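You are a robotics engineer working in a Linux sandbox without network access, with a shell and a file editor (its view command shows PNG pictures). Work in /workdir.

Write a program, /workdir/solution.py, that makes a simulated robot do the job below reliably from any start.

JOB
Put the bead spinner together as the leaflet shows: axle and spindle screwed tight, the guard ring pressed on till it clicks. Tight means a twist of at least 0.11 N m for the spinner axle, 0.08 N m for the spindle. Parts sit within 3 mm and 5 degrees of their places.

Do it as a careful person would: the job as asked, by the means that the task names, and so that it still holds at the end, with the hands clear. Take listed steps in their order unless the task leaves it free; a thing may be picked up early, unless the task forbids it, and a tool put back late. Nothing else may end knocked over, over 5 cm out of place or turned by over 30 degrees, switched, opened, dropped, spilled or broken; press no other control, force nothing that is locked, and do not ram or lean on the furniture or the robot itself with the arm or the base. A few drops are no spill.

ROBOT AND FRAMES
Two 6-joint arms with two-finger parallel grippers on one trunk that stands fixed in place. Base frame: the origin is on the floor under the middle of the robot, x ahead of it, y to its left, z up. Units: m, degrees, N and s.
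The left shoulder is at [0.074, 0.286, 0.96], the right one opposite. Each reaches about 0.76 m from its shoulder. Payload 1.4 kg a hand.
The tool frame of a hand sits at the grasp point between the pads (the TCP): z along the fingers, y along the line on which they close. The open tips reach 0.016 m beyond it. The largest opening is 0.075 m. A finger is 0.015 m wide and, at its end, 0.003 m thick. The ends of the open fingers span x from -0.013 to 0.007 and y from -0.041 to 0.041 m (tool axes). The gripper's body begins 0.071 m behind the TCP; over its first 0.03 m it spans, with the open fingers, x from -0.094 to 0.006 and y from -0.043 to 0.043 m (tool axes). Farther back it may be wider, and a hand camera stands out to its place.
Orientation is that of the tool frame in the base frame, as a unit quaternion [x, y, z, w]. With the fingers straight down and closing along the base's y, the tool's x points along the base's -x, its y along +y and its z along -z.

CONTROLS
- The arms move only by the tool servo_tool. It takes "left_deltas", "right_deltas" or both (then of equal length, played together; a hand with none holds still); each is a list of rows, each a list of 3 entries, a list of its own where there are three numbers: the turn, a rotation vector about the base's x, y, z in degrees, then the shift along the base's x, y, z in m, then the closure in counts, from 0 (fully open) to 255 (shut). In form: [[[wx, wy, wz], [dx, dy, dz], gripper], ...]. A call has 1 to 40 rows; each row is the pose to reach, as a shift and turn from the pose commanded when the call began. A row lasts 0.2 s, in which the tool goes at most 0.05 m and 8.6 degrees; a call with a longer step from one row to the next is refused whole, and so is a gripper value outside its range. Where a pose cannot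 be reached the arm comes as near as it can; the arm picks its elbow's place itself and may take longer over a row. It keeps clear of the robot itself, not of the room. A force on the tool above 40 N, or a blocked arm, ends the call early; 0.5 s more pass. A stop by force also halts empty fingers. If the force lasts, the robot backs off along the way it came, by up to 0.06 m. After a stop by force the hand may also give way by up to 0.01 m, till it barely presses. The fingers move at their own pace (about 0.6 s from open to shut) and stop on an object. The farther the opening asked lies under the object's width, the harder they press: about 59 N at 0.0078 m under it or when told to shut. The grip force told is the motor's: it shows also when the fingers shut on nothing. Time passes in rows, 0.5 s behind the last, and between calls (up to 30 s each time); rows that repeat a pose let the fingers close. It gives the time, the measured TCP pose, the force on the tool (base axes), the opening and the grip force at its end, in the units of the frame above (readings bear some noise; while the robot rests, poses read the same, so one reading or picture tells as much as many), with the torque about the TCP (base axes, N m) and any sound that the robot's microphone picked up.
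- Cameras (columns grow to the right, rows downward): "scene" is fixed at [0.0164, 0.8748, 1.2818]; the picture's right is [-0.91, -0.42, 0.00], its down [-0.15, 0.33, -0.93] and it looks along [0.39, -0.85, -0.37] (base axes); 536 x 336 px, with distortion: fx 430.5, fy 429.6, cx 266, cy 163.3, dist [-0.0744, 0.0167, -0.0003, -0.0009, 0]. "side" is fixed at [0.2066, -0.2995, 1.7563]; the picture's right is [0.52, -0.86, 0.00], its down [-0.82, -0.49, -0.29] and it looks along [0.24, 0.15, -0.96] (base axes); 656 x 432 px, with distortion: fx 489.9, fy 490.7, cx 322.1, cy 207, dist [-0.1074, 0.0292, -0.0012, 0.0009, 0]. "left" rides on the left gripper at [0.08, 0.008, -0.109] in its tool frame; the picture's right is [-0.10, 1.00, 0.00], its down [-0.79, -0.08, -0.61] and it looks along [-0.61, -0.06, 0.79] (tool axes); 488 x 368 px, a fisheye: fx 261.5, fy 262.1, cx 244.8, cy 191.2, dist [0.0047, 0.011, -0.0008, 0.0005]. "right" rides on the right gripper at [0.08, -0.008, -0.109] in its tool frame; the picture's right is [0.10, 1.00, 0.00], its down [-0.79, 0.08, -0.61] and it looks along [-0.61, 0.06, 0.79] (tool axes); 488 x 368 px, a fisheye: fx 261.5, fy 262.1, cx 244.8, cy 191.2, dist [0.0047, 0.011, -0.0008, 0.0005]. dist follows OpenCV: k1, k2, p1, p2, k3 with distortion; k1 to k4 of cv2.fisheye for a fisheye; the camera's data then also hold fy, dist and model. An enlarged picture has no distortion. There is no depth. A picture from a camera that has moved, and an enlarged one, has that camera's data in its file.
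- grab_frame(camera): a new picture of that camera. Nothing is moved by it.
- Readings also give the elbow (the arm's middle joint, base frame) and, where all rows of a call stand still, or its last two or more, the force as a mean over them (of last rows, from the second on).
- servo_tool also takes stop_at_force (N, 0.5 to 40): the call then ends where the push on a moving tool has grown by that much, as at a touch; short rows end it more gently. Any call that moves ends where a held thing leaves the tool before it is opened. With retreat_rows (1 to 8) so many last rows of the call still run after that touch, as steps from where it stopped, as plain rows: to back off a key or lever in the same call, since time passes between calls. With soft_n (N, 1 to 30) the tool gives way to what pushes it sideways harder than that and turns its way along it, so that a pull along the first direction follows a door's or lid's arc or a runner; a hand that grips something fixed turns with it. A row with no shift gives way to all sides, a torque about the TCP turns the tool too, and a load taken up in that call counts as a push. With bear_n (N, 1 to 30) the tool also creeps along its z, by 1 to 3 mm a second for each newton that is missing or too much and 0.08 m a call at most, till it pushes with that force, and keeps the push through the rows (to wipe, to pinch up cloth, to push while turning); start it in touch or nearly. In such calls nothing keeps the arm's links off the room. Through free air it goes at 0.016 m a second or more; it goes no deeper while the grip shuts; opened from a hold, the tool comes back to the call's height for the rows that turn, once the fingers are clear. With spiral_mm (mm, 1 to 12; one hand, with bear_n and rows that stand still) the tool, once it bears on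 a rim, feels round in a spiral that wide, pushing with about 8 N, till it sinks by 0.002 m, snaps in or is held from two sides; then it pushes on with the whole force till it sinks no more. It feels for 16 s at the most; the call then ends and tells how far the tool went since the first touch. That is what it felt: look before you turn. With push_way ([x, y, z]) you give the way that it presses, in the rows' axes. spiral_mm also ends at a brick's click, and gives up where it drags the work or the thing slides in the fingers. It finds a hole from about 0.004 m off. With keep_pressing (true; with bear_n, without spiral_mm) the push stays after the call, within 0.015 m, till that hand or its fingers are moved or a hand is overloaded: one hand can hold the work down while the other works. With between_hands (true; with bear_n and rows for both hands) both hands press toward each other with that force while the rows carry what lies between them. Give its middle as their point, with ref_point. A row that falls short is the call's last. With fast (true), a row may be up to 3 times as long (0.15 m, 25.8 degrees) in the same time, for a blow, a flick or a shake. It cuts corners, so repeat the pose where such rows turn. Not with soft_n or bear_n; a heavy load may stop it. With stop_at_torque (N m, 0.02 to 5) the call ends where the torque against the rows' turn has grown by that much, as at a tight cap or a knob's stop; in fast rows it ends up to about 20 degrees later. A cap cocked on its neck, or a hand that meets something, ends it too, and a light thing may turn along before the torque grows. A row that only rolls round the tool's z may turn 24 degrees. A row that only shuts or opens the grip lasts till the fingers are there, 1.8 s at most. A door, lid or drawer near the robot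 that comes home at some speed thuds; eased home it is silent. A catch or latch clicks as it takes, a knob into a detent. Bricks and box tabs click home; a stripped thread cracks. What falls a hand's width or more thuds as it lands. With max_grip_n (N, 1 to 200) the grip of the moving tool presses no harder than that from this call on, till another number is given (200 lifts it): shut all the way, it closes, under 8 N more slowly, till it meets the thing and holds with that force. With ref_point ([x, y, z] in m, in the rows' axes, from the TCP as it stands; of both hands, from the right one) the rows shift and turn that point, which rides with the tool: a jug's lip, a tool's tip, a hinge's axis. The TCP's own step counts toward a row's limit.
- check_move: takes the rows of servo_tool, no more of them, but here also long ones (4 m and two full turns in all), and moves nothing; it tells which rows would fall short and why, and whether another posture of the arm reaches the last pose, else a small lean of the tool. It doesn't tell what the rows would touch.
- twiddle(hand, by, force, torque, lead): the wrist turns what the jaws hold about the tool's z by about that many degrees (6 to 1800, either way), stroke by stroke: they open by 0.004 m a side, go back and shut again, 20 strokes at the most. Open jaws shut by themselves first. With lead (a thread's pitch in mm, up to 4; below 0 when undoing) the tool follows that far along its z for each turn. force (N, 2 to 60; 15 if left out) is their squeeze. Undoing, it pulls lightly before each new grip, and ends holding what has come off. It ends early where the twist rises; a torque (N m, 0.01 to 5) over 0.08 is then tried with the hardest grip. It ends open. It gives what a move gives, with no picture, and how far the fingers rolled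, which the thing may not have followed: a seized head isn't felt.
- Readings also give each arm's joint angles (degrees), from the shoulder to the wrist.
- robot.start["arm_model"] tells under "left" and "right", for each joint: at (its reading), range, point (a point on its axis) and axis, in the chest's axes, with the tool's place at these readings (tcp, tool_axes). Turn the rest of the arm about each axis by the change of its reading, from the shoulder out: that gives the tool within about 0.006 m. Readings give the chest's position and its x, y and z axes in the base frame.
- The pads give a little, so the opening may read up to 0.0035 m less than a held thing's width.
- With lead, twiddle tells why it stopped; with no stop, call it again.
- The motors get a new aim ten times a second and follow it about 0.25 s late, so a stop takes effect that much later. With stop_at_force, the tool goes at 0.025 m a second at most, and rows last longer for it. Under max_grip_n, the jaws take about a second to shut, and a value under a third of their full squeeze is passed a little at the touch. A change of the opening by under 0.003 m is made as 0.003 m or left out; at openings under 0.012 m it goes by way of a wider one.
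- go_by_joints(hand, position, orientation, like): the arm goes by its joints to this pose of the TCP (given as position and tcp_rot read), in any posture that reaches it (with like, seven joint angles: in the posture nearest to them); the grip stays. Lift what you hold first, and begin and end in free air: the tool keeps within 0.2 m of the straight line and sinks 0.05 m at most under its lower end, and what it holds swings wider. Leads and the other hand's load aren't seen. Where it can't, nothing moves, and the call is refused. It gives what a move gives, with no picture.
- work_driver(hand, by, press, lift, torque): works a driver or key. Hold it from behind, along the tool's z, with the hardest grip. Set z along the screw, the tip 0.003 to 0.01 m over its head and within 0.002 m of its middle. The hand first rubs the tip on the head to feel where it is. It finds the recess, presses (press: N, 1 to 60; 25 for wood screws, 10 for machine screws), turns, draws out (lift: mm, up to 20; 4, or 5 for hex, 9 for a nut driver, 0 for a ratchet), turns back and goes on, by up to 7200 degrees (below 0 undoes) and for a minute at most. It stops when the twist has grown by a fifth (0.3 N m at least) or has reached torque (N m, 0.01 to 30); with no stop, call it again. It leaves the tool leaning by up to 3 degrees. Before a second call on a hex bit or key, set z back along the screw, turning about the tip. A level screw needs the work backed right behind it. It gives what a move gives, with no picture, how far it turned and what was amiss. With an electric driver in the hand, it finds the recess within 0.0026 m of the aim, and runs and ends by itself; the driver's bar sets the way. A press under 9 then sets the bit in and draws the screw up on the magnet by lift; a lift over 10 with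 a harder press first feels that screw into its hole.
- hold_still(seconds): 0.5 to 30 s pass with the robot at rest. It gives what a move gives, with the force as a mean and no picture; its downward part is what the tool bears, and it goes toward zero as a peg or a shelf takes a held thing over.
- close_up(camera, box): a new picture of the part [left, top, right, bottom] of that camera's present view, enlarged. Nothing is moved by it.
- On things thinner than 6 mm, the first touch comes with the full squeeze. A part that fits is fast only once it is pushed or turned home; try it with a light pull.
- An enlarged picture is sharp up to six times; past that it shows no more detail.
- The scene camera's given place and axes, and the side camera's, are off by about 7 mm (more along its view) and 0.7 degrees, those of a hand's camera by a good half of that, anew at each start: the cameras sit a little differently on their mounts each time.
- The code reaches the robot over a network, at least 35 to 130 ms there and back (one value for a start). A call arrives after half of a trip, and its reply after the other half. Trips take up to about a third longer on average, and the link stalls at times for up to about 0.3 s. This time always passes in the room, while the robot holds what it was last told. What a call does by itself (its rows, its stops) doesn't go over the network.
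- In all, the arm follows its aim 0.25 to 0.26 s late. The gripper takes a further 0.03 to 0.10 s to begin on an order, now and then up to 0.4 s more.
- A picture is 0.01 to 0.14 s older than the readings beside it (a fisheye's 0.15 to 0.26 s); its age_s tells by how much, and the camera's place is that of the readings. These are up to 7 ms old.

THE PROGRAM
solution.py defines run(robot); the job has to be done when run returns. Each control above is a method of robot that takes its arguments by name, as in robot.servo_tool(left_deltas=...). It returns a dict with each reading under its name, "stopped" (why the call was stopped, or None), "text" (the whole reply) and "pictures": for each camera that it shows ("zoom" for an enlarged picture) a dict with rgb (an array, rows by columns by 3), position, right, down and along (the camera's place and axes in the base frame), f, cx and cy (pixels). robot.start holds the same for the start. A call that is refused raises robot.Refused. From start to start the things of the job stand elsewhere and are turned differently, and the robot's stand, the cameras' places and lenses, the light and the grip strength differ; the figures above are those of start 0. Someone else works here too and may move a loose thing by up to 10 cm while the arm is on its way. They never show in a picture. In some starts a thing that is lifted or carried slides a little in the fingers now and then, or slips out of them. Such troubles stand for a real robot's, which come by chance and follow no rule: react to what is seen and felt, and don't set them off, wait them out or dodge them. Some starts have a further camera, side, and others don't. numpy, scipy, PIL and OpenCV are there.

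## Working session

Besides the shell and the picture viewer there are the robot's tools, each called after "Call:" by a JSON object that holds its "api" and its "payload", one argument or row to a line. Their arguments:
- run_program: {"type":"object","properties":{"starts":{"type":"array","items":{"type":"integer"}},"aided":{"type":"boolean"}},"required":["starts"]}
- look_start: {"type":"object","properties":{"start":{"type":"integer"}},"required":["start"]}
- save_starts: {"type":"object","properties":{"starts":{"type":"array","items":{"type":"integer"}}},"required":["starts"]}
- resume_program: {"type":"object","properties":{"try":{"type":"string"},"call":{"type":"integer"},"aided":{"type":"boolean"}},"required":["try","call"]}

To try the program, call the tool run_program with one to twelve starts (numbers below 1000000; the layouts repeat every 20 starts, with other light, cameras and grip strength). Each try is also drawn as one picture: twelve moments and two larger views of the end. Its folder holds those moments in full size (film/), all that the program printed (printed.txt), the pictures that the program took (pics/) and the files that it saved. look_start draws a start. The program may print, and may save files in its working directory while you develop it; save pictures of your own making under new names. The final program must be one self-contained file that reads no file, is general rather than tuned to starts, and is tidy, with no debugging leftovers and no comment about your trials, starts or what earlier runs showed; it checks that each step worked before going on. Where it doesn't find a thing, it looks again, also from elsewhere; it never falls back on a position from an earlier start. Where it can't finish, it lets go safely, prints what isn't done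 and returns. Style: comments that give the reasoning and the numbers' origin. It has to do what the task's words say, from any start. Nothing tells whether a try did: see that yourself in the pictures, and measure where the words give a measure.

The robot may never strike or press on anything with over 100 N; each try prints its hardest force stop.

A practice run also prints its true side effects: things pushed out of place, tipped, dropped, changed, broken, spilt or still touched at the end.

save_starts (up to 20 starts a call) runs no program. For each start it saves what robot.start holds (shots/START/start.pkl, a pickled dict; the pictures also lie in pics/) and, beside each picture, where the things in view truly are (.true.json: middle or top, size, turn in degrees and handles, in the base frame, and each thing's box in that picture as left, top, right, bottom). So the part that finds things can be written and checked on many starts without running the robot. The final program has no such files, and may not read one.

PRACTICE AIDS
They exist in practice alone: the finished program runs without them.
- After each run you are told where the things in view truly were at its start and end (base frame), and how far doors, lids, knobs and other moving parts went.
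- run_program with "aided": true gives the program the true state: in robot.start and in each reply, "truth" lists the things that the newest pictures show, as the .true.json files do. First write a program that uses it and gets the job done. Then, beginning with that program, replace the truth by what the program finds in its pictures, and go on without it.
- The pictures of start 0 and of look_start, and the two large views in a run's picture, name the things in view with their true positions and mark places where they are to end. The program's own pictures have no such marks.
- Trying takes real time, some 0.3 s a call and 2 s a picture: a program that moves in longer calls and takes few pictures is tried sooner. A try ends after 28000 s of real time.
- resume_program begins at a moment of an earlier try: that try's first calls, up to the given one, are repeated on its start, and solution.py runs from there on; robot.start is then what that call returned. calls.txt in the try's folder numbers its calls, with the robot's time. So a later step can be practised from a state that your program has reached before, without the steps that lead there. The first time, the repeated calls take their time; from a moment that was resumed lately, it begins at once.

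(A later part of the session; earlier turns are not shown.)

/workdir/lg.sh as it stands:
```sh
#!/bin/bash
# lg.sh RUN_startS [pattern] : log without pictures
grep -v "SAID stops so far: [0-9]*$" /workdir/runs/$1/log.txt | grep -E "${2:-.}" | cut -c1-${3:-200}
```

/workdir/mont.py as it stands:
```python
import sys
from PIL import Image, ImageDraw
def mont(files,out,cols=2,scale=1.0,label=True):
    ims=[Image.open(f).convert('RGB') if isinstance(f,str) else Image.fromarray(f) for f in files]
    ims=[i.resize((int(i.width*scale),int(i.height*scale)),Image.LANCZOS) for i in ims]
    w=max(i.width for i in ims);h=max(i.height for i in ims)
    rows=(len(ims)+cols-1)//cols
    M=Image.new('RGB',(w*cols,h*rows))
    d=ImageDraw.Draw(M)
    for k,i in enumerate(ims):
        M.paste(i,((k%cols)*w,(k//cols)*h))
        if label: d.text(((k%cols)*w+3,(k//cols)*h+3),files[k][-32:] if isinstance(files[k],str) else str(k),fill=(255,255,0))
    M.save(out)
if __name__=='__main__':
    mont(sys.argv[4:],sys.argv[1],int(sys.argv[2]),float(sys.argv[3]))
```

```bash
cd /workdir; cat src/h_job.py
```

```text
# ---------------------------------------------------------------- the job

class Job(Bench):
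    """The leaflet's steps. Each can be called again after a trouble, and goes on from where it is."""

    def __init__(self, robot):
        super().__init__(robot)
        self.robot = robot

    def holder_of(self, part, *how):
        """The hand that has the part; it is looked for and fetched if need be."""
        if not self.holder(part):
            self.locate(part)
            self.fetch(part, *how)
        return self.holder(part)

    def locate(self, part):
        for _ in range(2):
            if self.place(part) is None:
                part.astray = True
                self.survey()
        if self.place(part) is None:
            raise Trouble(f"the {part.name} is not to be seen")
        return self.place(part)

    def mount(self, part, mark, mouth, sink, heights, release, proud, turn=None):
        """Put a part in at a mouth so far above its seat, first by the sink and then in steps till it
        is at the height for its release; let go, and see that it rests so proud of the seat (all in mm)."""
        hand = self.holder_of(part)
        if turn is None:
            turn = self.best_turn(hand, all_round(pose(part.seat + max(release, 5) * MM * Z)),
                                  (mouth + heights[0] - release) * MM)
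        depths = np.linspace(sink, mouth - release, int((mouth - release - sink) / 8 + 1.9))
        self.put_in(hand, turn, mark, part.seat + mouth * MM * Z, depths * MM, np.array(heights) * MM)
        self.leave(hand, part, part.opening, proud * MM)

    def leave(self, hand, part, opening, proud=0.0):
        """Let go of a part and check it. From higher up, a tall one's base is out of the picture."""
        first = 0.012 if part.base else part.standoff
        self.let_go(hand, opening, first)
        self.confirm(hand, part, proud)
        if first < part.standoff:
            hand.go(raised(hand.meant, part.standoff - first))

    def on_axle(self):
        """What stands on the foot's insert so far, as a mark to steer by."""
        members = [part for part in (self.axle, *self.stack) if part.mounted]
        return Stack([(part.shape, part.seat[2] - self.axle.seat[2]) for part in members]), pose(self.axle.seat)

    def run_down(self, part, height, degrees, squeeze, push):
        """Turn a part down its thread stroke by stroke, holding it at this height (mm)."""
        grips = [grip((0, 0, height), lean, (0, 0, 9)) for lean in (10, 20, 30, 40, 50)]
        _, side, tool, stroke = self.space(part, push=push).longest_stroke(
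            self.hands, self.place(part), grips, 0.028, 130)
        hand, place = self.approach(side, part, tool, 0.028)
        start = hand.meant
        for _ in range(int(np.ceil(degrees / stroke))):
            way = arc(start, place[:3, 3], -stroke)
            hand.queue_grip(0)
            hand.queue(way, -push * Z, PAD)
            hand.queue(way[-1:])
            hand.queue_grip(part.width + 0.012)
            hand.queue(arc(way[-1], place[:3, 3], stroke))
        hand.play(max_grip_n=squeeze)
        self.leave(hand, part, 0.028)

    def tighten(self, hand, part, centre, stroke, step, push, twist, extra, gives=lambda: False):
        """Turn in small steps till the wrist feels this twist, then some steps more. What the
        joints' friction adds to the reading is first found with open fingers."""
        start, opening = hand.meant, hand.opening
        for _ in range(int(600 / stroke)):
            hand.follow(arc(start, centre, -4))
            idle, left = hand.twist(4), None
            hand.shut(60)
            if not hand.is_holding:
                raise Trouble(f"the fingers missed the {part.name}")
            for count in range(int((stroke - 4) / step)):
                hand.press(arc(hand.meant, centre, -step), push, PAD)
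                if left is None and (hand.twist(1) - idle > twist - 0.03 and hand.twist(4) - idle > twist
                                     or count % 3 == 2 and gives()):
                    left = extra + 1
                left = left and left - 1
                if left == 0:
                    return
            hand.open(opening)
            hand.follow(arc(hand.meant, centre, wrap(bearing_of(start[:3, 1]) - bearing_of(hand.meant[:3, 1]))))
            hand.go(start)
        part.proud = 2 * MM
        raise Trouble(f"the {part.name} does not get tight")

    def stand_axle_up(self):
        """A lying axle can only be taken across, and level fingers bring the camera down to the
        table. So it is let go aslant in the needle's wide hole, where it rights itself on its collar."""
        axle = self.axle
        grips = [grip((0, 0, 34), lean, (0, 0, 12)) for lean in range(62, 95, 6)]
        goals = [pose(NEEDLE_HOLE - 3 * MM * Z, rot(Z, heading) @ rot(Y, tilt))
                 for heading in range(0, 360, 15) for tilt in (5, 15, 25)]
        hand = self.holder_of(axle, grips, goals)
        self.put_in(hand, self.best_turn(hand, goals, 0.04), (FOOT, pose()), NEEDLE_HOLE, [3 * MM], [0.03, 0.01])
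        self.let_go(hand, axle.opening, axle.standoff)
        axle.place = pose(carry(self.foot, NEEDLE_HOLE - 8.5 * MM * Z))

    def screw_in_axle(self):
        axle = self.axle
        if not axle.mounted:
            hand = self.holder(axle)
            if angle(hand.held[:3, 2], -Z) > 65 if hand else self.locate(axle)[2, 2] < 0.9:
                self.stand_axle_up()
            self.mount(axle, (FOOT, pose()), 8.5, 3.8, (30, 8), 4.7, 4.7)
        if axle.proud:
            # The thread is 4.1 turns long. A light grip slips on the shaft when the collar has landed.
            self.run_down(axle, 37, 1620, 18, 6)
        # The collar gives the leverage, and 11 N on it hold the foot on the table up to 0.3 N m.
        grips = [grip((lean / 15 - 5.5, 0, 12.5), lean, CORNER / MM) for lean in (10, 20, 30, 40)]
        _, side, tool, stroke = self.space(axle, push=11).longest_stroke(
            self.hands, raised(self.seat(axle), 5 * MM), grips, 0.045, 70)
        hand, place = self.approach(side, axle, raised(tool, -5 * MM), 0.045)
        heading = self.foot[:3, 0]

        def foot_turns():
            self.calibration.foot_may_have_moved(1 * MM, 3)
            return self.sight(hand)[1] and angle(self.foot[:3, 0], heading) > 4

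        self.tighten(hand, axle, place[:3, 3], stroke, 5, 11, 0.2, 1, foot_turns)
        self.calibration.foot_may_have_moved(2 * MM, 2)
        self.leave(hand, axle, 0.045)

    def slide_on(self, part):
        # It is let go a little above its seat, where the fingertips still clear the collar.
        mouth = (self.axle.seat[2] + AXLE.height - part.seat[2]) / MM
        self.mount(part, self.on_axle(), mouth, 5.5, (30, 8), 4, 0)

    def lay_spindle_ready(self):
        """Bowl and ring may leave no room to turn the spindle round, so that is done before."""
        self.locate(self.spindle)
        self.bowl.mounted = self.ring.mounted = True
        way = self.ways_to_fetch(self.spindle)
        self.bowl.mounted = self.ring.mounted = False
        if not way(self.spindle.place):
            self.lay_ready(self.spindle, way)

    def set_bowl(self):
        # The bowl hides the axle from close by. Its bore meets the upper bearing 30 mm above its seat.
        self.mount(self.bowl, self.on_axle(), 33, 10, (62,), 0, 0)

    def press_ring_on(self):
        ring = self.ring
        if not ring.mounted:
            self.mount(ring, (BOWL, pose(self.bowl.seat)), 6.6, 5.6, (45, 12), 1, 1)
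        # The ends of both fingers press on the collar's rim, on the near side, where the arm is stiffer.
        end, opening = np.array([1, 0, 15.3]), 0.066
        grips = [grip((-21, 0, RING.height / MM + 6), lean, end) for lean in range(5, 35, 5)]
        space = self.space(ring, push=20)
        _, side, tool = cheapest([(cost, side, tool) for side in self.hands for held in grips for cost, tool
                                  in space.ways(side, all_round(self.place(ring)), held, opening, ring.standoff)],
                                 "no arm has room over the guard ring")
        hand, _ = self.approach(side, ring, tool, opening)
        touch = raised(hand.meant, -6 * MM)
        hand.lower(touch, 2, end * MM)
        # The bowl rocks toward the hand under it, so a push along the bowl's axis leans away.
        for force in range(4, 35, 2):
            free = self.attempt(hand.press, [touch], force, end * MM, 0.15)
            ring.fast = "snap" in hand.reply["text"]
            if ring.fast or not free:
                break
        hand.queue([touch if free else hand.tool])
        hand.go(raised(touch, ring.standoff))
        if not ring.fast:
            raise Trouble("the guard ring did not click")
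        self.confirm(hand, ring, 0.0)

    def screw_on_spindle(self):
        spindle, ring = self.spindle, self.ring
        if not spindle.mounted:
            self.mount(spindle, (RING, pose(ring.seat)), 11, 4.5, (40, 10), 6.5, 6)
        if spindle.proud:
            # The thread is 6 turns long. Pressed down, the bowl's bearings drag more than it does.
            self.run_down(spindle, 51, 2500, 40, 9)
        # To tighten it, one hand brakes the bowl with 9 N on the ring's flange while the other turns.
        # Both lean far back, since the fingers' roots are wide.
        brakes = [grip((-45, 0, 11.5 + 5), lean, CORNER / MM) for lean in (55, 65)]
        grips = [grip((0, 0, 52), lean, (0, 0, 8)) for lean in (62, 72, 82)]
        space, plans = self.space(ring, push=9), []
        for side, held in itertools.product(self.hands, brakes):
            for cost, tool in space.ways(side, all_round(self.place(ring)), held, 0.01, ring.standoff):
                if cost < 6 and 45 < ARM_SIGN[side] * bearing_of(tool[:3, 2]) < 110:
                    # Either hand may be 0.01 m off before it has looked at its part.
                    beside = self.space(spindle, [carry(tool, gripper(0.01)) + 0.02 * way
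                                                  for way in (X, -X, Y, -Y, Z, -Z)])
                    turn = beside.longest_stroke([OTHER[side]], self.place(spindle), grips, 0.034, 60,
                                                 spindle.standoff, apart_from=tool)
                    plans += [(cost + turn[0], side, tool, *turn[2:])] if turn else []
        _, side, brake, tool, stroke = cheapest(plans, "the hands have no room to tighten the spindle")
        holder, _ = self.approach(side, ring, brake, 0.01)
        holder.lower(raised(holder.meant, -7 * MM), 9, CORNER, 0.3)
        hand, place = self.approach(OTHER[side], spindle, tool, 0.034, alone=False)
        # Past 0.16 N m the bowl slips in the ring, so some steps more do the thread no harm.
        self.tighten(hand, spindle, place[:3, 3], stroke, 4, 2, 0.11, 3)
        self.let_go(hand, 0.034, spindle.standoff)
        self.park(hand)
        holder.queue([holder.tool])
        holder.go(raised(holder.tool, ring.standoff))
        self.confirm(holder, spindle, 0.0)

    def see_hook(self):
        """How far the needle's hook is turned from the x axis of its place. The stem may hide it, and
        a printed line behind it may pass for wire, but neither happens from two sides at once."""
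        needle, scores, tools = self.needle, 0, []
        while len(tools) < 3:
            hand = self.hand_over(carry(self.place(needle), STEM[-1]), tools)
            tools.append(hand.meant)
            if needle.mounted:
                self.sight(hand)
            place = self.place(needle)
            doubt = rest_spread(NEEDLE, place, 6 * MM, 2 * MM) + spread(0, [1.5, 1.5, 0])
            fit = self.look(hand, NEEDLE, place, doubt, needle, carry(place, STEM[15]))
            if fit.support < 0.35:
                self.lose(needle)
            if not needle.mounted and place[2, 2] > 0.9:
                needle.place = settled(NEEDLE, needle.rests, fit.pose)
            scores = scores + hook_scores(fit.view, fit.pose)
            best = HOOK_TURNS[scores.argmax()]
            off = wrap(HOOK_TURNS - best)
            if len(tools) > 1 and scores.max() > max(2, scores[abs(off) > 25].max() + 4):
                return best + np.average(off, weights=np.exp((scores - scores.max()) / 0.4) * (abs(off) < 12))
        raise Trouble("the needle's hook is not to be seen")

    def next_needle_move(self, hook):
        """The first of the moves that end with the needle in the foot and its hook along the foot's y.

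        The hook must stay between the fingers or ahead of them, so one grip can't always turn it
        far enough. Gives side, grip, the grip's turn about the needle, whether it goes to the foot,
        and the turn at which it ends. Turns are counted in tens of degrees."""
        needle, space = self.needle, self.space(self.needle)
        places = {True: self.seat(needle)} | ({} if needle.mounted else {False: needle.place})
        moves = []
        for side, held in itertools.product(self.hands, needle.grips):
            risks = [hook_risk(held, hook + 10 * k, needle.width) for k in range(36)]
            poses = [(cost, in_foot, k) for in_foot, place in places.items() for k, (cost, _) in enumerate(
                space.ways(side, all_round(place, range(0, 360, 10)), held, needle.opening, needle.standoff))
                if cost < 3]
            moves += [(a[0] + b[0] + 1, risks, *a[1:], side, held, *b[1:]) for a in poses for b in poses
                      if b[1] > a[1] or b[1] == a[1] and places[a[1]][2, 2] > 0.9]

        @functools.cache
        def best(in_foot, turned_by, most):
            options = []
            for cost, risks, here, first, side, held, there, last in moves:
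                cost += risks[(turned_by - first) % 36]
                if here == in_foot and np.isfinite(cost):
                    after = (turned_by + last - first) % 36
                    wanting = wrap(90 - hook - 10 * after)
                    if there and abs(wanting) <= 5:
                        options.append((cost, side, held, first, there, last + wanting / 10))
                    elif most > 1 and (rest := best(there, after, most - 1)):
                        options.append((cost + rest[0], side, held, first, there, last))
            return cheapest(options)

        move = best(needle.mounted, 0, 3)
        if not move:
            raise Trouble("no arm can turn the needle as it has to stand")
        return move[1:]

    def stand_needle(self):
        needle, turn = self.needle, None
        for _ in range(8):
            if self.holder(needle):
                self.mount(needle, (FOOT, pose()), 15.5, 7, (30, 8), 0, 0, turn)
            if self.locate(needle)[2, 2] < 0.9:
                self.lay_ready(needle, self.ways_to_fetch(needle, needle.grips[-2:]))
            hook = self.see_hook()
            if needle.mounted and abs(wrap(hook - 90)) < 2.5:
                needle.fast = True
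                return
            side, held, first, to_foot, last = self.next_needle_move(hook)
            tool = self.place(needle) @ pose(r=rot(Z, 10 * first)) @ inv(held)
            if to_foot and not needle.mounted:
                self.take(needle, side, tool, held, needle.width, needle.opening)
                turn = self.foot[:3, :3] @ rot(Z, 10 * last)
            else:
                hand, place = self.approach(side, needle, tool, needle.opening)
                self.shut_on(hand, needle, needle.width, 20)
                hand.follow(arc(hand.meant, place[:3, 3], wrap(10 * (last - first))))
                self.let_go(hand, needle.opening, needle.standoff)
        raise Trouble("the needle's hook does not stay as the leaflet shows it")

    def recover(self, keep):
        """Get the hands out into free air. A part that is still held is kept, or laid on the table."""
        self.calibration.foot_may_have_moved(4 * MM, 3)
        for hand in self.hands.values():
            hand.rows = []
            if hand.part and not hand.is_holding or not hand.part and hand.closure == 255:
                hand.open(min(hand.opening + 0.015, WIDEST))
                hand.part = None
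            if hand.tool[2, 3] < 0.93:
                self.shunned.append((hand.side, hand.tool))
                hand.queue([hand.tool])
                hand.follow(sweep(hand.side, [hand.joints, overhead(hand.side, hand.tool, hand.tool[2, 3] + 0.05)]))
            if hand.part and not keep:
                self.put_aside(hand)

    def steps(self):
        first, sleeve, second = self.stack
        return [("find the parts", self.survey), ("screw the axle in", self.screw_in_axle),
                ("slide the first bearing on", lambda: self.slide_on(first)),
                ("slide the sleeve on", lambda: self.slide_on(sleeve)),
                ("slide the second bearing on", lambda: self.slide_on(second)),
                ("lay the spindle ready", self.lay_spindle_ready),
                ("set the bowl on", self.set_bowl), ("press the guard ring on", self.press_ring_on),
                ("screw the spindle on", self.screw_on_spindle), ("stand the needle in the foot", self.stand_needle)]

    def attempt(self, action, *arguments):
        """Whether an action ran without trouble."""
        try:
            action(*arguments)
            return True
        except (Trouble, self.robot.Refused) as trouble:
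            print("Trouble:", trouble)
            return False

    def do(self, step):
        self.shunned = []
        for count in range(8):
            if self.attempt(step):
                return True
            self.attempt(self.recover, count % 2 == 0)
            if count % 4 == 3:
                self.attempt(self.survey)
        return False


def run(robot):
    job = Job(robot)
    left = job.steps()
    while left and job.do(left[0][1]):
        left.pop(0)
    for hand in job.hands.values():
        job.attempt(job.park, hand)
    print("Not done: " + "; ".join(name for name, _ in left) if left else "The bead spinner is put together.")
```

```bash
cd /workdir; ./lg.sh 058_start181 . 190 | head -170
```

```text
   0    0.0 TODROP ['guard ring', 'second bearing', 'spindle']
   0    0.0 DUMP 0
   0    0.0 STEP 0 find the parts
   3    5.5   o000 l sight 0.79/106 s1.8 [-11.    4.   -0.6  -0.   -0.5   1.5]
   5    9.2   o001 l sight 0.84/167 s3.2 [-3.9 13.2 -0.1 -0.4 -0.4 -0.4]
   7   12.5   o002 l sight 0.84/148 s1.1 [-0.5  1.  -0.3 -0.4 -0.2 -0.3]
   9   14.7   o003 l sight 0.95/62 s1.8 [ 0.1  1.3 -1.2 -0.5 -0.1 -0.4]
  12   22.6   o004 r sight 0.81/90 s1.4 [ 4.4  5.4  0.6 -0.4  0.1  0.6]
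  14   25.9   o005 r sight 0.88/156 s1.3 [-0.7 -0.4  0.2  0.1  0.1 -0.3]
  16   28.1   o006 r sight 0.59/138 s1.1 [-0.1  0.2 -0.2  0.1  0.2 -0.2]
  16   28.1 FOUND foot [510.9 -35.8] -85 rack [ 467.9 -224.8] axle (394, 3, 750, 29, 104) earing (381, -212, 768, 0, 0) sleeve (423, -217, 773, 0, 0) earing (465, -223, 768, 0, 0) bowl (516,
  16   28.1 DUMP 1
  16   28.1 STEP 1 screw the axle in
  19   51.9 INSPECTED axle [395.1   3.1 753. ] 28 89 T:r axle [0.395, 0.003] y45 t90 z0.74
  23   56.3   o007 l AXLE 0.52/202 s1.3 [-0.6  2.4 -3.5  0.  -0.  -2.6]
  28   60.9   o008 l AXLE 0.74/220 s1.8 [-1.6 -0.8  2.  -0.1  0.3  2. ]
  32   66.0 AT axle left hd 28 lean 4 room 33 miss [-1.7  0.3 -0.2]
  33   67.9 shut left 0.0064
  35   70.3   o009 l AXLE 0.79/154 s0.3 [-0.1 -0.1  0.1 -0.1  0.1 -0.1]
  37   75.3   o010 l sight 0.95/176 s1.6 [ 0.1  0.6 -0.  -0.1 -0.  -0.7]
  38   75.3   o011 l AXLE 0.81/154 s0.2 [-0.1  0.1  0.2  0.   0.1  0. ]
  42   78.5   o012 l FOOT 0.91/101 s1.5 [-1.   0.7  0.8  0.1 -0.   0.5]
  43   78.5   o013 l AXLE 0.80/154 s0.2 [-0.1  0.1 -0.1  0.1  0.1 -0. ]
  46   80.9   o014 l FOOT 0.87/131 s1.0 [ 0.3 -0.1  0.5 -0.3 -0.2  0.1]
  50   85.5 press 1.5 short [ 0.1 -0.7  0.3]
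  58  104.6   o015 r AXLE 0.69/156 s1.0 [ 1.6  0.7  2.5  0.2 -0.1 -0. ]
  62  108.2   o016 r AXLE 0.74/211 s0.9 [-0.2 -1.   1.  -0.  -0.1  0. ]
  64  111.3 AT axle right hd 19 lean 35 room 75 miss [-0.5  0.   0.3]
  65  113.2 shut right 0.0066
  67  115.6   o017 r AXLE 0.73/157 s1.7 [ 0.9  1.5 -0.5  0.6 -0.1 -0.1]
  68  118.2 SAID stopped in row 6 (right hand): the held thing left the tool; the commanded pose is now the measured one
  68  118.2 TROUBLE stopped in row 6 (right hand): the held thing left the tool; the commanded pose is now the measured one [('screw_in_axle', 1857), ('mount', 1782), ('put', 2216), ('put_in
  73  130.7   o018 l sight 0.93/160 s0.9 [-1.8  0.2 -0.2 -0.1 -0.1 -0.2]
  75  133.9   o019 l sight 0.73/119 s1.2 [ 0.9 -0.8 -0.7  0.1  0.  -0.1]
  77  136.9   o020 l sight 0.98/44 s1.3 [ 0.7  0.1 -0.9 -0.4 -0.   0. ]
  80  144.8   o021 r sight 0.79/165 s0.7 [ 0.3  0.6  0.2 -0.2 -0.1  0.1]
  82  149.0   o022 r sight 0.88/139 s0.9 [ 0.  -0.2 -0.1  0.2  0.1  0.2]
  84  151.3   o023 r sight 0.89/55 s0.9 [-2.4 -0.4 -0.2 -0.1  0.3  0.5]
  84  151.3 FOUND foot [507.8 -34.2] -85 rack [ 467.4 -220.1] axle (514, -7, 770, 33, 104) earing (377, -207, 768, 0, 0) sleeve (419, -214, 773, 0, 0) earing (462, -219, 768, 0, 0) bowl (513
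  87  176.0 TROUBLE the axle is not where it should be [('screw_in_axle', 1856), ('stand_axle_up', 1846), ('holder_of', 1762), ('fetch', 1615), ('lay_ready', 1606), ('new', 2158), ('inspect'
  90  180.3   o024 l sight 0.68/191 s0.9 [ 2.7 -1.3 -0.3 -0.2 -0.  -0.7]
  92  184.3   o025 l sight 0.91/156 s0.9 [ 0.2  1.1 -0.1 -0.3 -0.   0.1]
  94  186.5   o026 l sight 0.84/108 s0.9 [ 0.6  0.6 -0.4 -0.2  0.1 -0. ]
  97  194.1   o027 r sight 0.70/145 s0.7 [ 1.   0.9 -0.   0.   0.2  0.2]
  99  198.3   o028 r sight 0.75/155 s1.6 [-0.3 -0.4  0.3  0.3  0.4  0.1]
 101  201.7   o029 r sight 0.72/128 s1.0 [ 0.2  0.2 -0.2  0.1  0.1  0.2]
 101  201.7 FOUND foot [511.9 -32.8] -86 rack [ 468.7 -220.7] axle (527, -15, 770, -3, 104) earing (381, -203, 768, 0, 0) sleeve (421, -210, 773, 0, 0) earing None bowl (519, 183, 769, 0, 0)
 105  228.5 INSPECTED axle [518.   -7.  766.8] 29 134 T:r axle [0.505, -0.018] y166 t0 z0.761
 110  245.8   o030 l AXLE 0.31/147 s1.8 [-8.6 -0.7 -2.2 -0.2  0.2 -7.6]
 112  247.7   o031 l AXLE 0.33/180 s0.8 [-0.8  0.4 -0.2 -0.1 -0.1 -4.3]
 113  249.5 SAID left hand out of reach, approached as far as the arm can: row 5 (row 5: joint 6 at its end (1 is at the shoulder); short by 0.006 m and 1.0 degrees)
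 113  249.5 MISS left [  2.    1.  -11.3]
 113  249.5 TROUBLE the left arm fell short [('screw_in_axle', 1856), ('stand_axle_up', 1846), ('holder_of', 1762), ('fetch', 1615), ('lay_ready', 1610), ('lay_anew', 1648), ('take', 1554), 
 119  267.0 INSPECTED axle [513.2  -5.1 766.5] 60 143 T:r axle [0.505, -0.018] y166 t0 z0.761
 127  285.1   o032 l AXLE 0.32/145 s2.2 [-5.  -5.4 -0.9  0.   0.3 15.1]
 129  287.6   o033 l AXLE 0.33/173 s0.6 [ 1.4 -1.1  0.1  0.1 -0.  -0.2]
 130  289.8 AT axle left hd -110 lean 33 room 31 miss [-0.2 -0.4 -2.1]
 131  291.6 shut left 0.0253
 135  303.0 press 1 short [ 0.5 -1.  -1.2]
 138  306.5 TROUBLE the axle is not where it should be [('screw_in_axle', 1856), ('stand_axle_up', 1846), ('holder_of', 1762), ('fetch', 1615), ('lay_ready', 1610), ('lay_anew', 1648), ('lay
 141  312.9   o034 l sight 0.87/159 s0.3 [-0.7 -0.5  0.1  0.1 -0.   0.1]
 143  317.4   o035 l sight 0.88/152 s1.1 [ 0.8  0.4 -0.4 -0.2 -0.  -0.4]
 145  319.6   o036 l sight 0.78/73 s1.2 [-0.1  0.4 -0.5 -0.2 -0.   0.2]
 148  328.1   o037 r sight 0.77/79 s0.9 [ 1.6  1.4  0.  -0.1  0.2  0.2]
 150  332.5   o038 r sight 0.88/157 s1.1 [-0.3 -0.4  0.2  0.2  0.2 -0. ]
 152  334.8   o039 r sight 0.69/159 s1.2 [ 0.4 -0.1 -0.3  0.3  0.3  0.3]
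 152  334.8 FOUND foot [509.4 -32.2] -85 rack [ 467.7 -219.9] axle (414, 8, 753, 28, 89) earing (378, -203, 768, 0, 0) sleeve (420, -211, 773, 0, 0) earing (462, -216, 768, 0, 0) bowl (517, 
 155  361.4 TROUBLE the axle is not where it should be [('screw_in_axle', 1856), ('stand_axle_up', 1846), ('holder_of', 1762), ('fetch', 1615), ('lay_ready', 1606), ('new', 2158), ('inspect'
 158  366.2   o040 l sight 0.89/164 s0.4 [ 0.7  0.5 -0.1 -0.1 -0.   0.2]
 160  369.5   o041 l sight 0.72/119 s1.0 [ 0.7 -1.3 -0.6  0.1 -0.1 -0.1]
 162  372.8   o042 l sight 0.98/58 s0.9 [ 0.1  0.4 -0.2 -0.3  0.1 -0.2]
 165  380.7   o043 r sight 0.75/162 s0.7 [ 0.   0.3  0.1 -0.1 -0.1 -0.1]
 167  385.4   o044 r sight 0.86/139 s1.2 [-0.2 -0.5  0.1  0.2  0.1  0. ]
 169  387.6   o045 r sight 0.62/102 s0.9 [ 0.2  0.5 -0.6  0.2  0.   0. ]
 169  387.6 FOUND foot [510.2 -31.7] -86 rack [ 468.1 -218.7] axle (408, 13, 753, 60, 89) earing (379, -204, 768, 0, 0) sleeve (421, -211, 773, 0, 0) earing (463, -217, 768, 0, 0) bowl (516,
 173  422.8 INSPECTED axle [407.4  11.5 761.1] 18 41 T:r axle [0.411, 0.001] y-44 t42 z0.729
 177  430.9   o046 r AXLE 0.64/179 s1.5 [ 5.3 -4.1  3.4 -0.   0.1 -0. ]
 179  432.7   o047 r AXLE 0.56/227 s0.2 [ 0.6 -0.1  0.1  0.  -0.1 -0.2]
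 180  434.9 AT axle right hd 18 lean 20 room 59 miss [-0.2 -0.4 -1.5]
 181  436.9 shut right 0.0066
 183  439.2   o048 r AXLE 0.67/178 s1.2 [ 0.2  0.7 -0.2 -0.1  0.5  0.1]
 185  442.3   o049 r sight 0.92/271 s1.5 [ 0.1  0.   0.2 -0.1  0.3 -0.1]
 186  442.3   o050 r AXLE 0.78/179 s0.7 [ 0.3  0.1 -0.2  0.1  0.4 -0.1]
 190  445.5   o051 r FOOT 0.99/124 s1.4 [0.7 1.6 0.1 0.  0.2 0.1]
 191  445.5   o052 r AXLE 0.77/179 s0.9 [ 0.6 -0.  -0.2 -0.2  0.3  0.1]
 195  448.9   o053 r FOOT 0.89/127 s1.9 [ 1.3  0.5  1.2  0.1 -0.3  0. ]
 199  453.5 press 1.5 short [-1.4 -0.1 -2.5]
 207  473.8   o054 l AXLE 0.85/154 s1.8 [ 4.6  1.2  4.1 -0.4 -0.7  0. ]
 209  475.6   o055 l AXLE 0.88/208 s1.1 [-0.1 -0.7 -0.8 -0.4 -0.7 -0. ]
 213  480.7 AT axle left hd -39 lean 55 room 67 miss [ 0.5 -0.3  1. ]
 214  482.8 shut left 0.0066
 216  485.2   o056 l AXLE 0.65/168 s0.6 [ 0.2 -0.5  0.3 -0.2 -0.1  0. ]
 218  487.6   o057 l sight 0.87/268 s1.3 [ 0.3 -0.1  0.1  0.1  0.2  0.1]
 219  487.6   o058 l AXLE 0.72/167 s0.1 [ 0.1 -0.  -0.   0.1 -0.1 -0. ]
 222  489.8   o059 l FOOT 0.83/134 s1.3 [ 1.1 -0.4  0.7  0.2  0.2  0.3]
 223  489.8   o060 l AXLE 0.66/167 s0.1 [ 0.   0.  -0.   0.  -0.1  0. ]
 226  492.2   o061 l FOOT 0.86/148 s1.6 [ 0.8 -0.9  0.5  0.1 -0.2 -0.4]
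 231  497.8 press 1.5 short [ 1.5 -0.7  3.6]
 233  499.5   o062 l AXLE 0.69/167 s0.5 [-0.3 -0.   0.4 -0.1  0.1  0. ]
 237  502.6   o063 l FOOT 0.80/147 s2.0 [-0.7 -1.6  0.8 -0.1 -0.1 -0.3]
 241  507.2 press 1.5 short [ 0.8 -0.8  3.2]
 243  509.0   o064 l AXLE 0.67/168 s0.3 [-0.2 -0.1  0.2 -0.   0.  -0. ]
 248  513.0   o065 l FOOT 0.85/143 s1.2 [ 0.8  0.1  0.8 -0.  -0.1  0.1]
 253  518.5 press 1.5 short [ 0.5 -0.2  2. ]
 255  520.3   o066 l AXLE 0.61/168 s1.0 [-0.6 -0.6  0.2 -0.1  0.1 -0. ]
 257  521.5   o067 l FOOT 0.78/148 s0.9 [ 0.6  0.5  0.2 -0.1 -0.   0.2]
 262  527.0 press 1.5 short [-0.1 -0.7  3. ]
 264  528.8   o068 l AXLE 0.71/167 s0.2 [ 0.  -0.1 -0.1 -0.1 -0.2 -0. ]
 266  530.0   o069 l FOOT 0.74/149 s1.5 [-0.8 -1.1  0.3 -0.2  0.2 -0.1]
 271  535.5 press 1.5 short [ 0.  -2.   3.2]
 273  537.3   o070 l AXLE 0.64/168 s0.5 [-0.1 -0.3 -0.  -0.   0.  -0. ]
 278  541.3   o071 l FOOT 0.81/156 s1.8 [ 1.1  1.2 -0.1  0.1 -0.1  0.3]
 283  546.8 press 1.5 short [-1.3 -2.6  3.2]
 285  548.6   o072 l AXLE 0.59/169 s0.3 [-0.3  0.   0.2  0.1  0.1 -0. ]
 288  550.6   o073 l FOOT 0.75/157 s0.8 [-0.5 -0.4 -0.4 -0.1  0.1 -0.1]
 293  556.2 press 1.5 short [-0.4  0.   2.7]
 295  557.9   o074 l AXLE 0.60/167 s0.3 [ 0.2 -0.2 -0.2 -0.1 -0.1 -0. ]
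 300  561.9   o075 l FOOT 0.77/159 s1.5 [ 0.8  1.2  0.   0.  -0.   0.2]
 305  567.5 press 1.5 short [-0.3 -0.1  3.2]
 307  569.2   o076 l AXLE 0.65/168 s0.3 [-0.2 -0.2  0.1 -0.   0.   0. ]
 309  570.3   o077 l FOOT 0.76/153 s0.2 [ 0.2  0.1  0.1 -0.   0.  -0.1]
 314  575.8 press 1.5 short [-1.4 -0.6  2. ]
 315  577.6 TROUBLE the axle does not go in [('screw_in_axle', 1857), ('mount', 1782), ('put', 2216), ('put_in', 1724)]
 319  585.6 press 1 short [-0.2 -0.2  1.3]
 321  589.5 TROUBLE the axle is not where it should be [('recover', 2048), ('put_aside', 1670), ('lay_down', 1659), ('new', 2158), ('inspect', 1452), ('lose', 1543)]
 323  592.1   o078 l sight 0.69/193 s0.9 [ 1.8  0.3 -0.3 -0.2  0.1 -0.1]
 325  596.1   o079 l sight 0.88/160 s0.6 [-0.3  0.6 -0.1 -0.2 -0.1  0.1]
 327  598.3   o080 l sight 0.77/108 s0.8 [ 0.2 -0.3 -0.4 -0.2 -0.  -0.1]
 330  606.8   o081 r sight 0.65/145 s0.6 [ 0.5  0.6 -0.2  0.1  0.1  0.2]
 332  611.1   o082 r sight 0.88/160 s1.1 [-0.9 -0.7  0.2  0.2  0.  -0.1]
 334  613.4   o083 r sight 0.70/128 s0.8 [ 0.3  0.2 -0.3  0.2  0.1  0.1]
 334  613.4 FOUND foot [511.9 -31. ] -85 rack [ 470.5 -216.8] axle (370, -149, 750, -91, 104) earing (382, -202, 768, 0, 0) sleeve (422, -209, 773, 0, 0) earing None bowl (518, 185, 769, 0, 
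 336  635.6 TROUBLE the axle is not where it should be [('screw_in_axle', 1856), ('stand_axle_up', 1846), ('holder_of', 1762), ('fetch', 1615), ('lay_ready', 1606), ('new', 2158), ('inspect'
 340  646.0   o084 l sight 0.85/124 s0.7 [-0.9 -0.9 -0.3 -0.2  0.1 -0.4]
 342  649.3   o085 l sight 0.88/152 s0.6 [-0.2  0.1 -0.1 -0.2 -0.1 -0. ]
 344  651.6   o086 l sight 0.81/72 s1.0 [ 0.1  0.  -0.5 -0.2  0.   0.2]
 347  659.4   o087 r sight 0.78/81 s0.6 [ 0.6  0.6  0.1 -0.1  0.1  0.2]
 349  664.0   o088 r sight 0.88/155 s0.9 [-0.5 -0.5  0.1  0.2  0.   0. ]
 351  666.2   o089 r sight 0.66/148 s1.3 [ 0.2  0.2 -0.5  0.3  0.3  0.2]
 351  666.2 FOUND foot [510.8 -31. ] -85 rack [ 469.3 -218.5] axle (374, -147, 750, -73, 104) earing (380, -204, 768, 0, 0) sleeve (421, -210, 773, 0, 0) earing (465, -216, 768, 0, 0) bowl (
 353  690.2 TROUBLE the axle is not where it should be [('screw_in_axle', 1856), ('stand_axle_up', 1846), ('holder_of', 1762), ('fetch', 1615), ('lay_ready', 1606), ('new', 2158), ('inspect'
 357  702.1   o090 l sight 0.89/158 s0.6 [-2.1 -0.2 -0.1 -0.  -0.1 -0.1]
 359  705.5   o091 l sight 0.70/119 s1.0 [ 1.2 -0.9 -0.6  0.1 -0.   0. ]
 361  709.3   o092 l sight 1.00/44 s1.4 [ 0.5 -0.1 -0.9 -0.3 -0.1  0. ]
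 364  717.3   o093 r sight 0.74/163 s0.7 [ 0.4  0.6  0.1 -0.1 -0.1  0.1]
 366  721.6   o094 r sight 0.87/136 s1.0 [ 0.1 -0.3 -0.1  0.3  0.1  0.2]
 368  723.8   o095 r sight 0.67/107 s1.1 [ 0.3  0.6 -0.8  0.2  0.   0. ]
 368  723.8 FOUND foot [509.9 -30.6] -85 rack [ 469.  -217.8] axle (372, -151, 750, -78, 104) earing (377, -205, 768, 0, 0) sleeve (422, -210, 773, 0, 0) earing (463, -216, 768, 0, 0) bowl (
 368  723.8 DUMP end
```

```bash
cd /workdir; cat ov.sh; ./ov.sh 058_start181 a 4 1 17 18 21 30 31 46 47 54 56 61 63 77; ls runs/058_start181 | grep -v "^o\|^fit" ; tail -20 runs/058_start181/printed.txt
```

```text
#!/bin/bash
# ov.sh run out cols scale idx...
cd /workdir; d=$(ls -d runs/$1* | head -1); o=$2; c=$3; s=$4; shift 4
python mont.py v/$o.png $c $s $(for i in "$@"; do printf "$d/o%03d.jpg " $i; done) >/dev/null
calls.txt
film
film.png
job_0.pkl
job_1.pkl
job_end.pkl
log.txt
pics
printed.txt
replies.txt
solution.py
survey2.pkl
survey3.pkl
survey4.pkl
survey5.pkl
survey6.pkl
survey7.pkl
survey8.pkl
survey9.pkl
Trouble: stopped in row 6 (right hand): the held thing left the tool; the commanded pose is now the measured one
Trouble: the axle is not where it should be
Trouble: the left arm fell short
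Trouble: the axle is not where it should be
Trouble: the axle is not where it should be
Trouble: the axle does not go in
Trouble: the axle is not where it should be
Trouble: the axle is not where it should be
Trouble: the axle is not where it should be
FAILED screw the axle in
```

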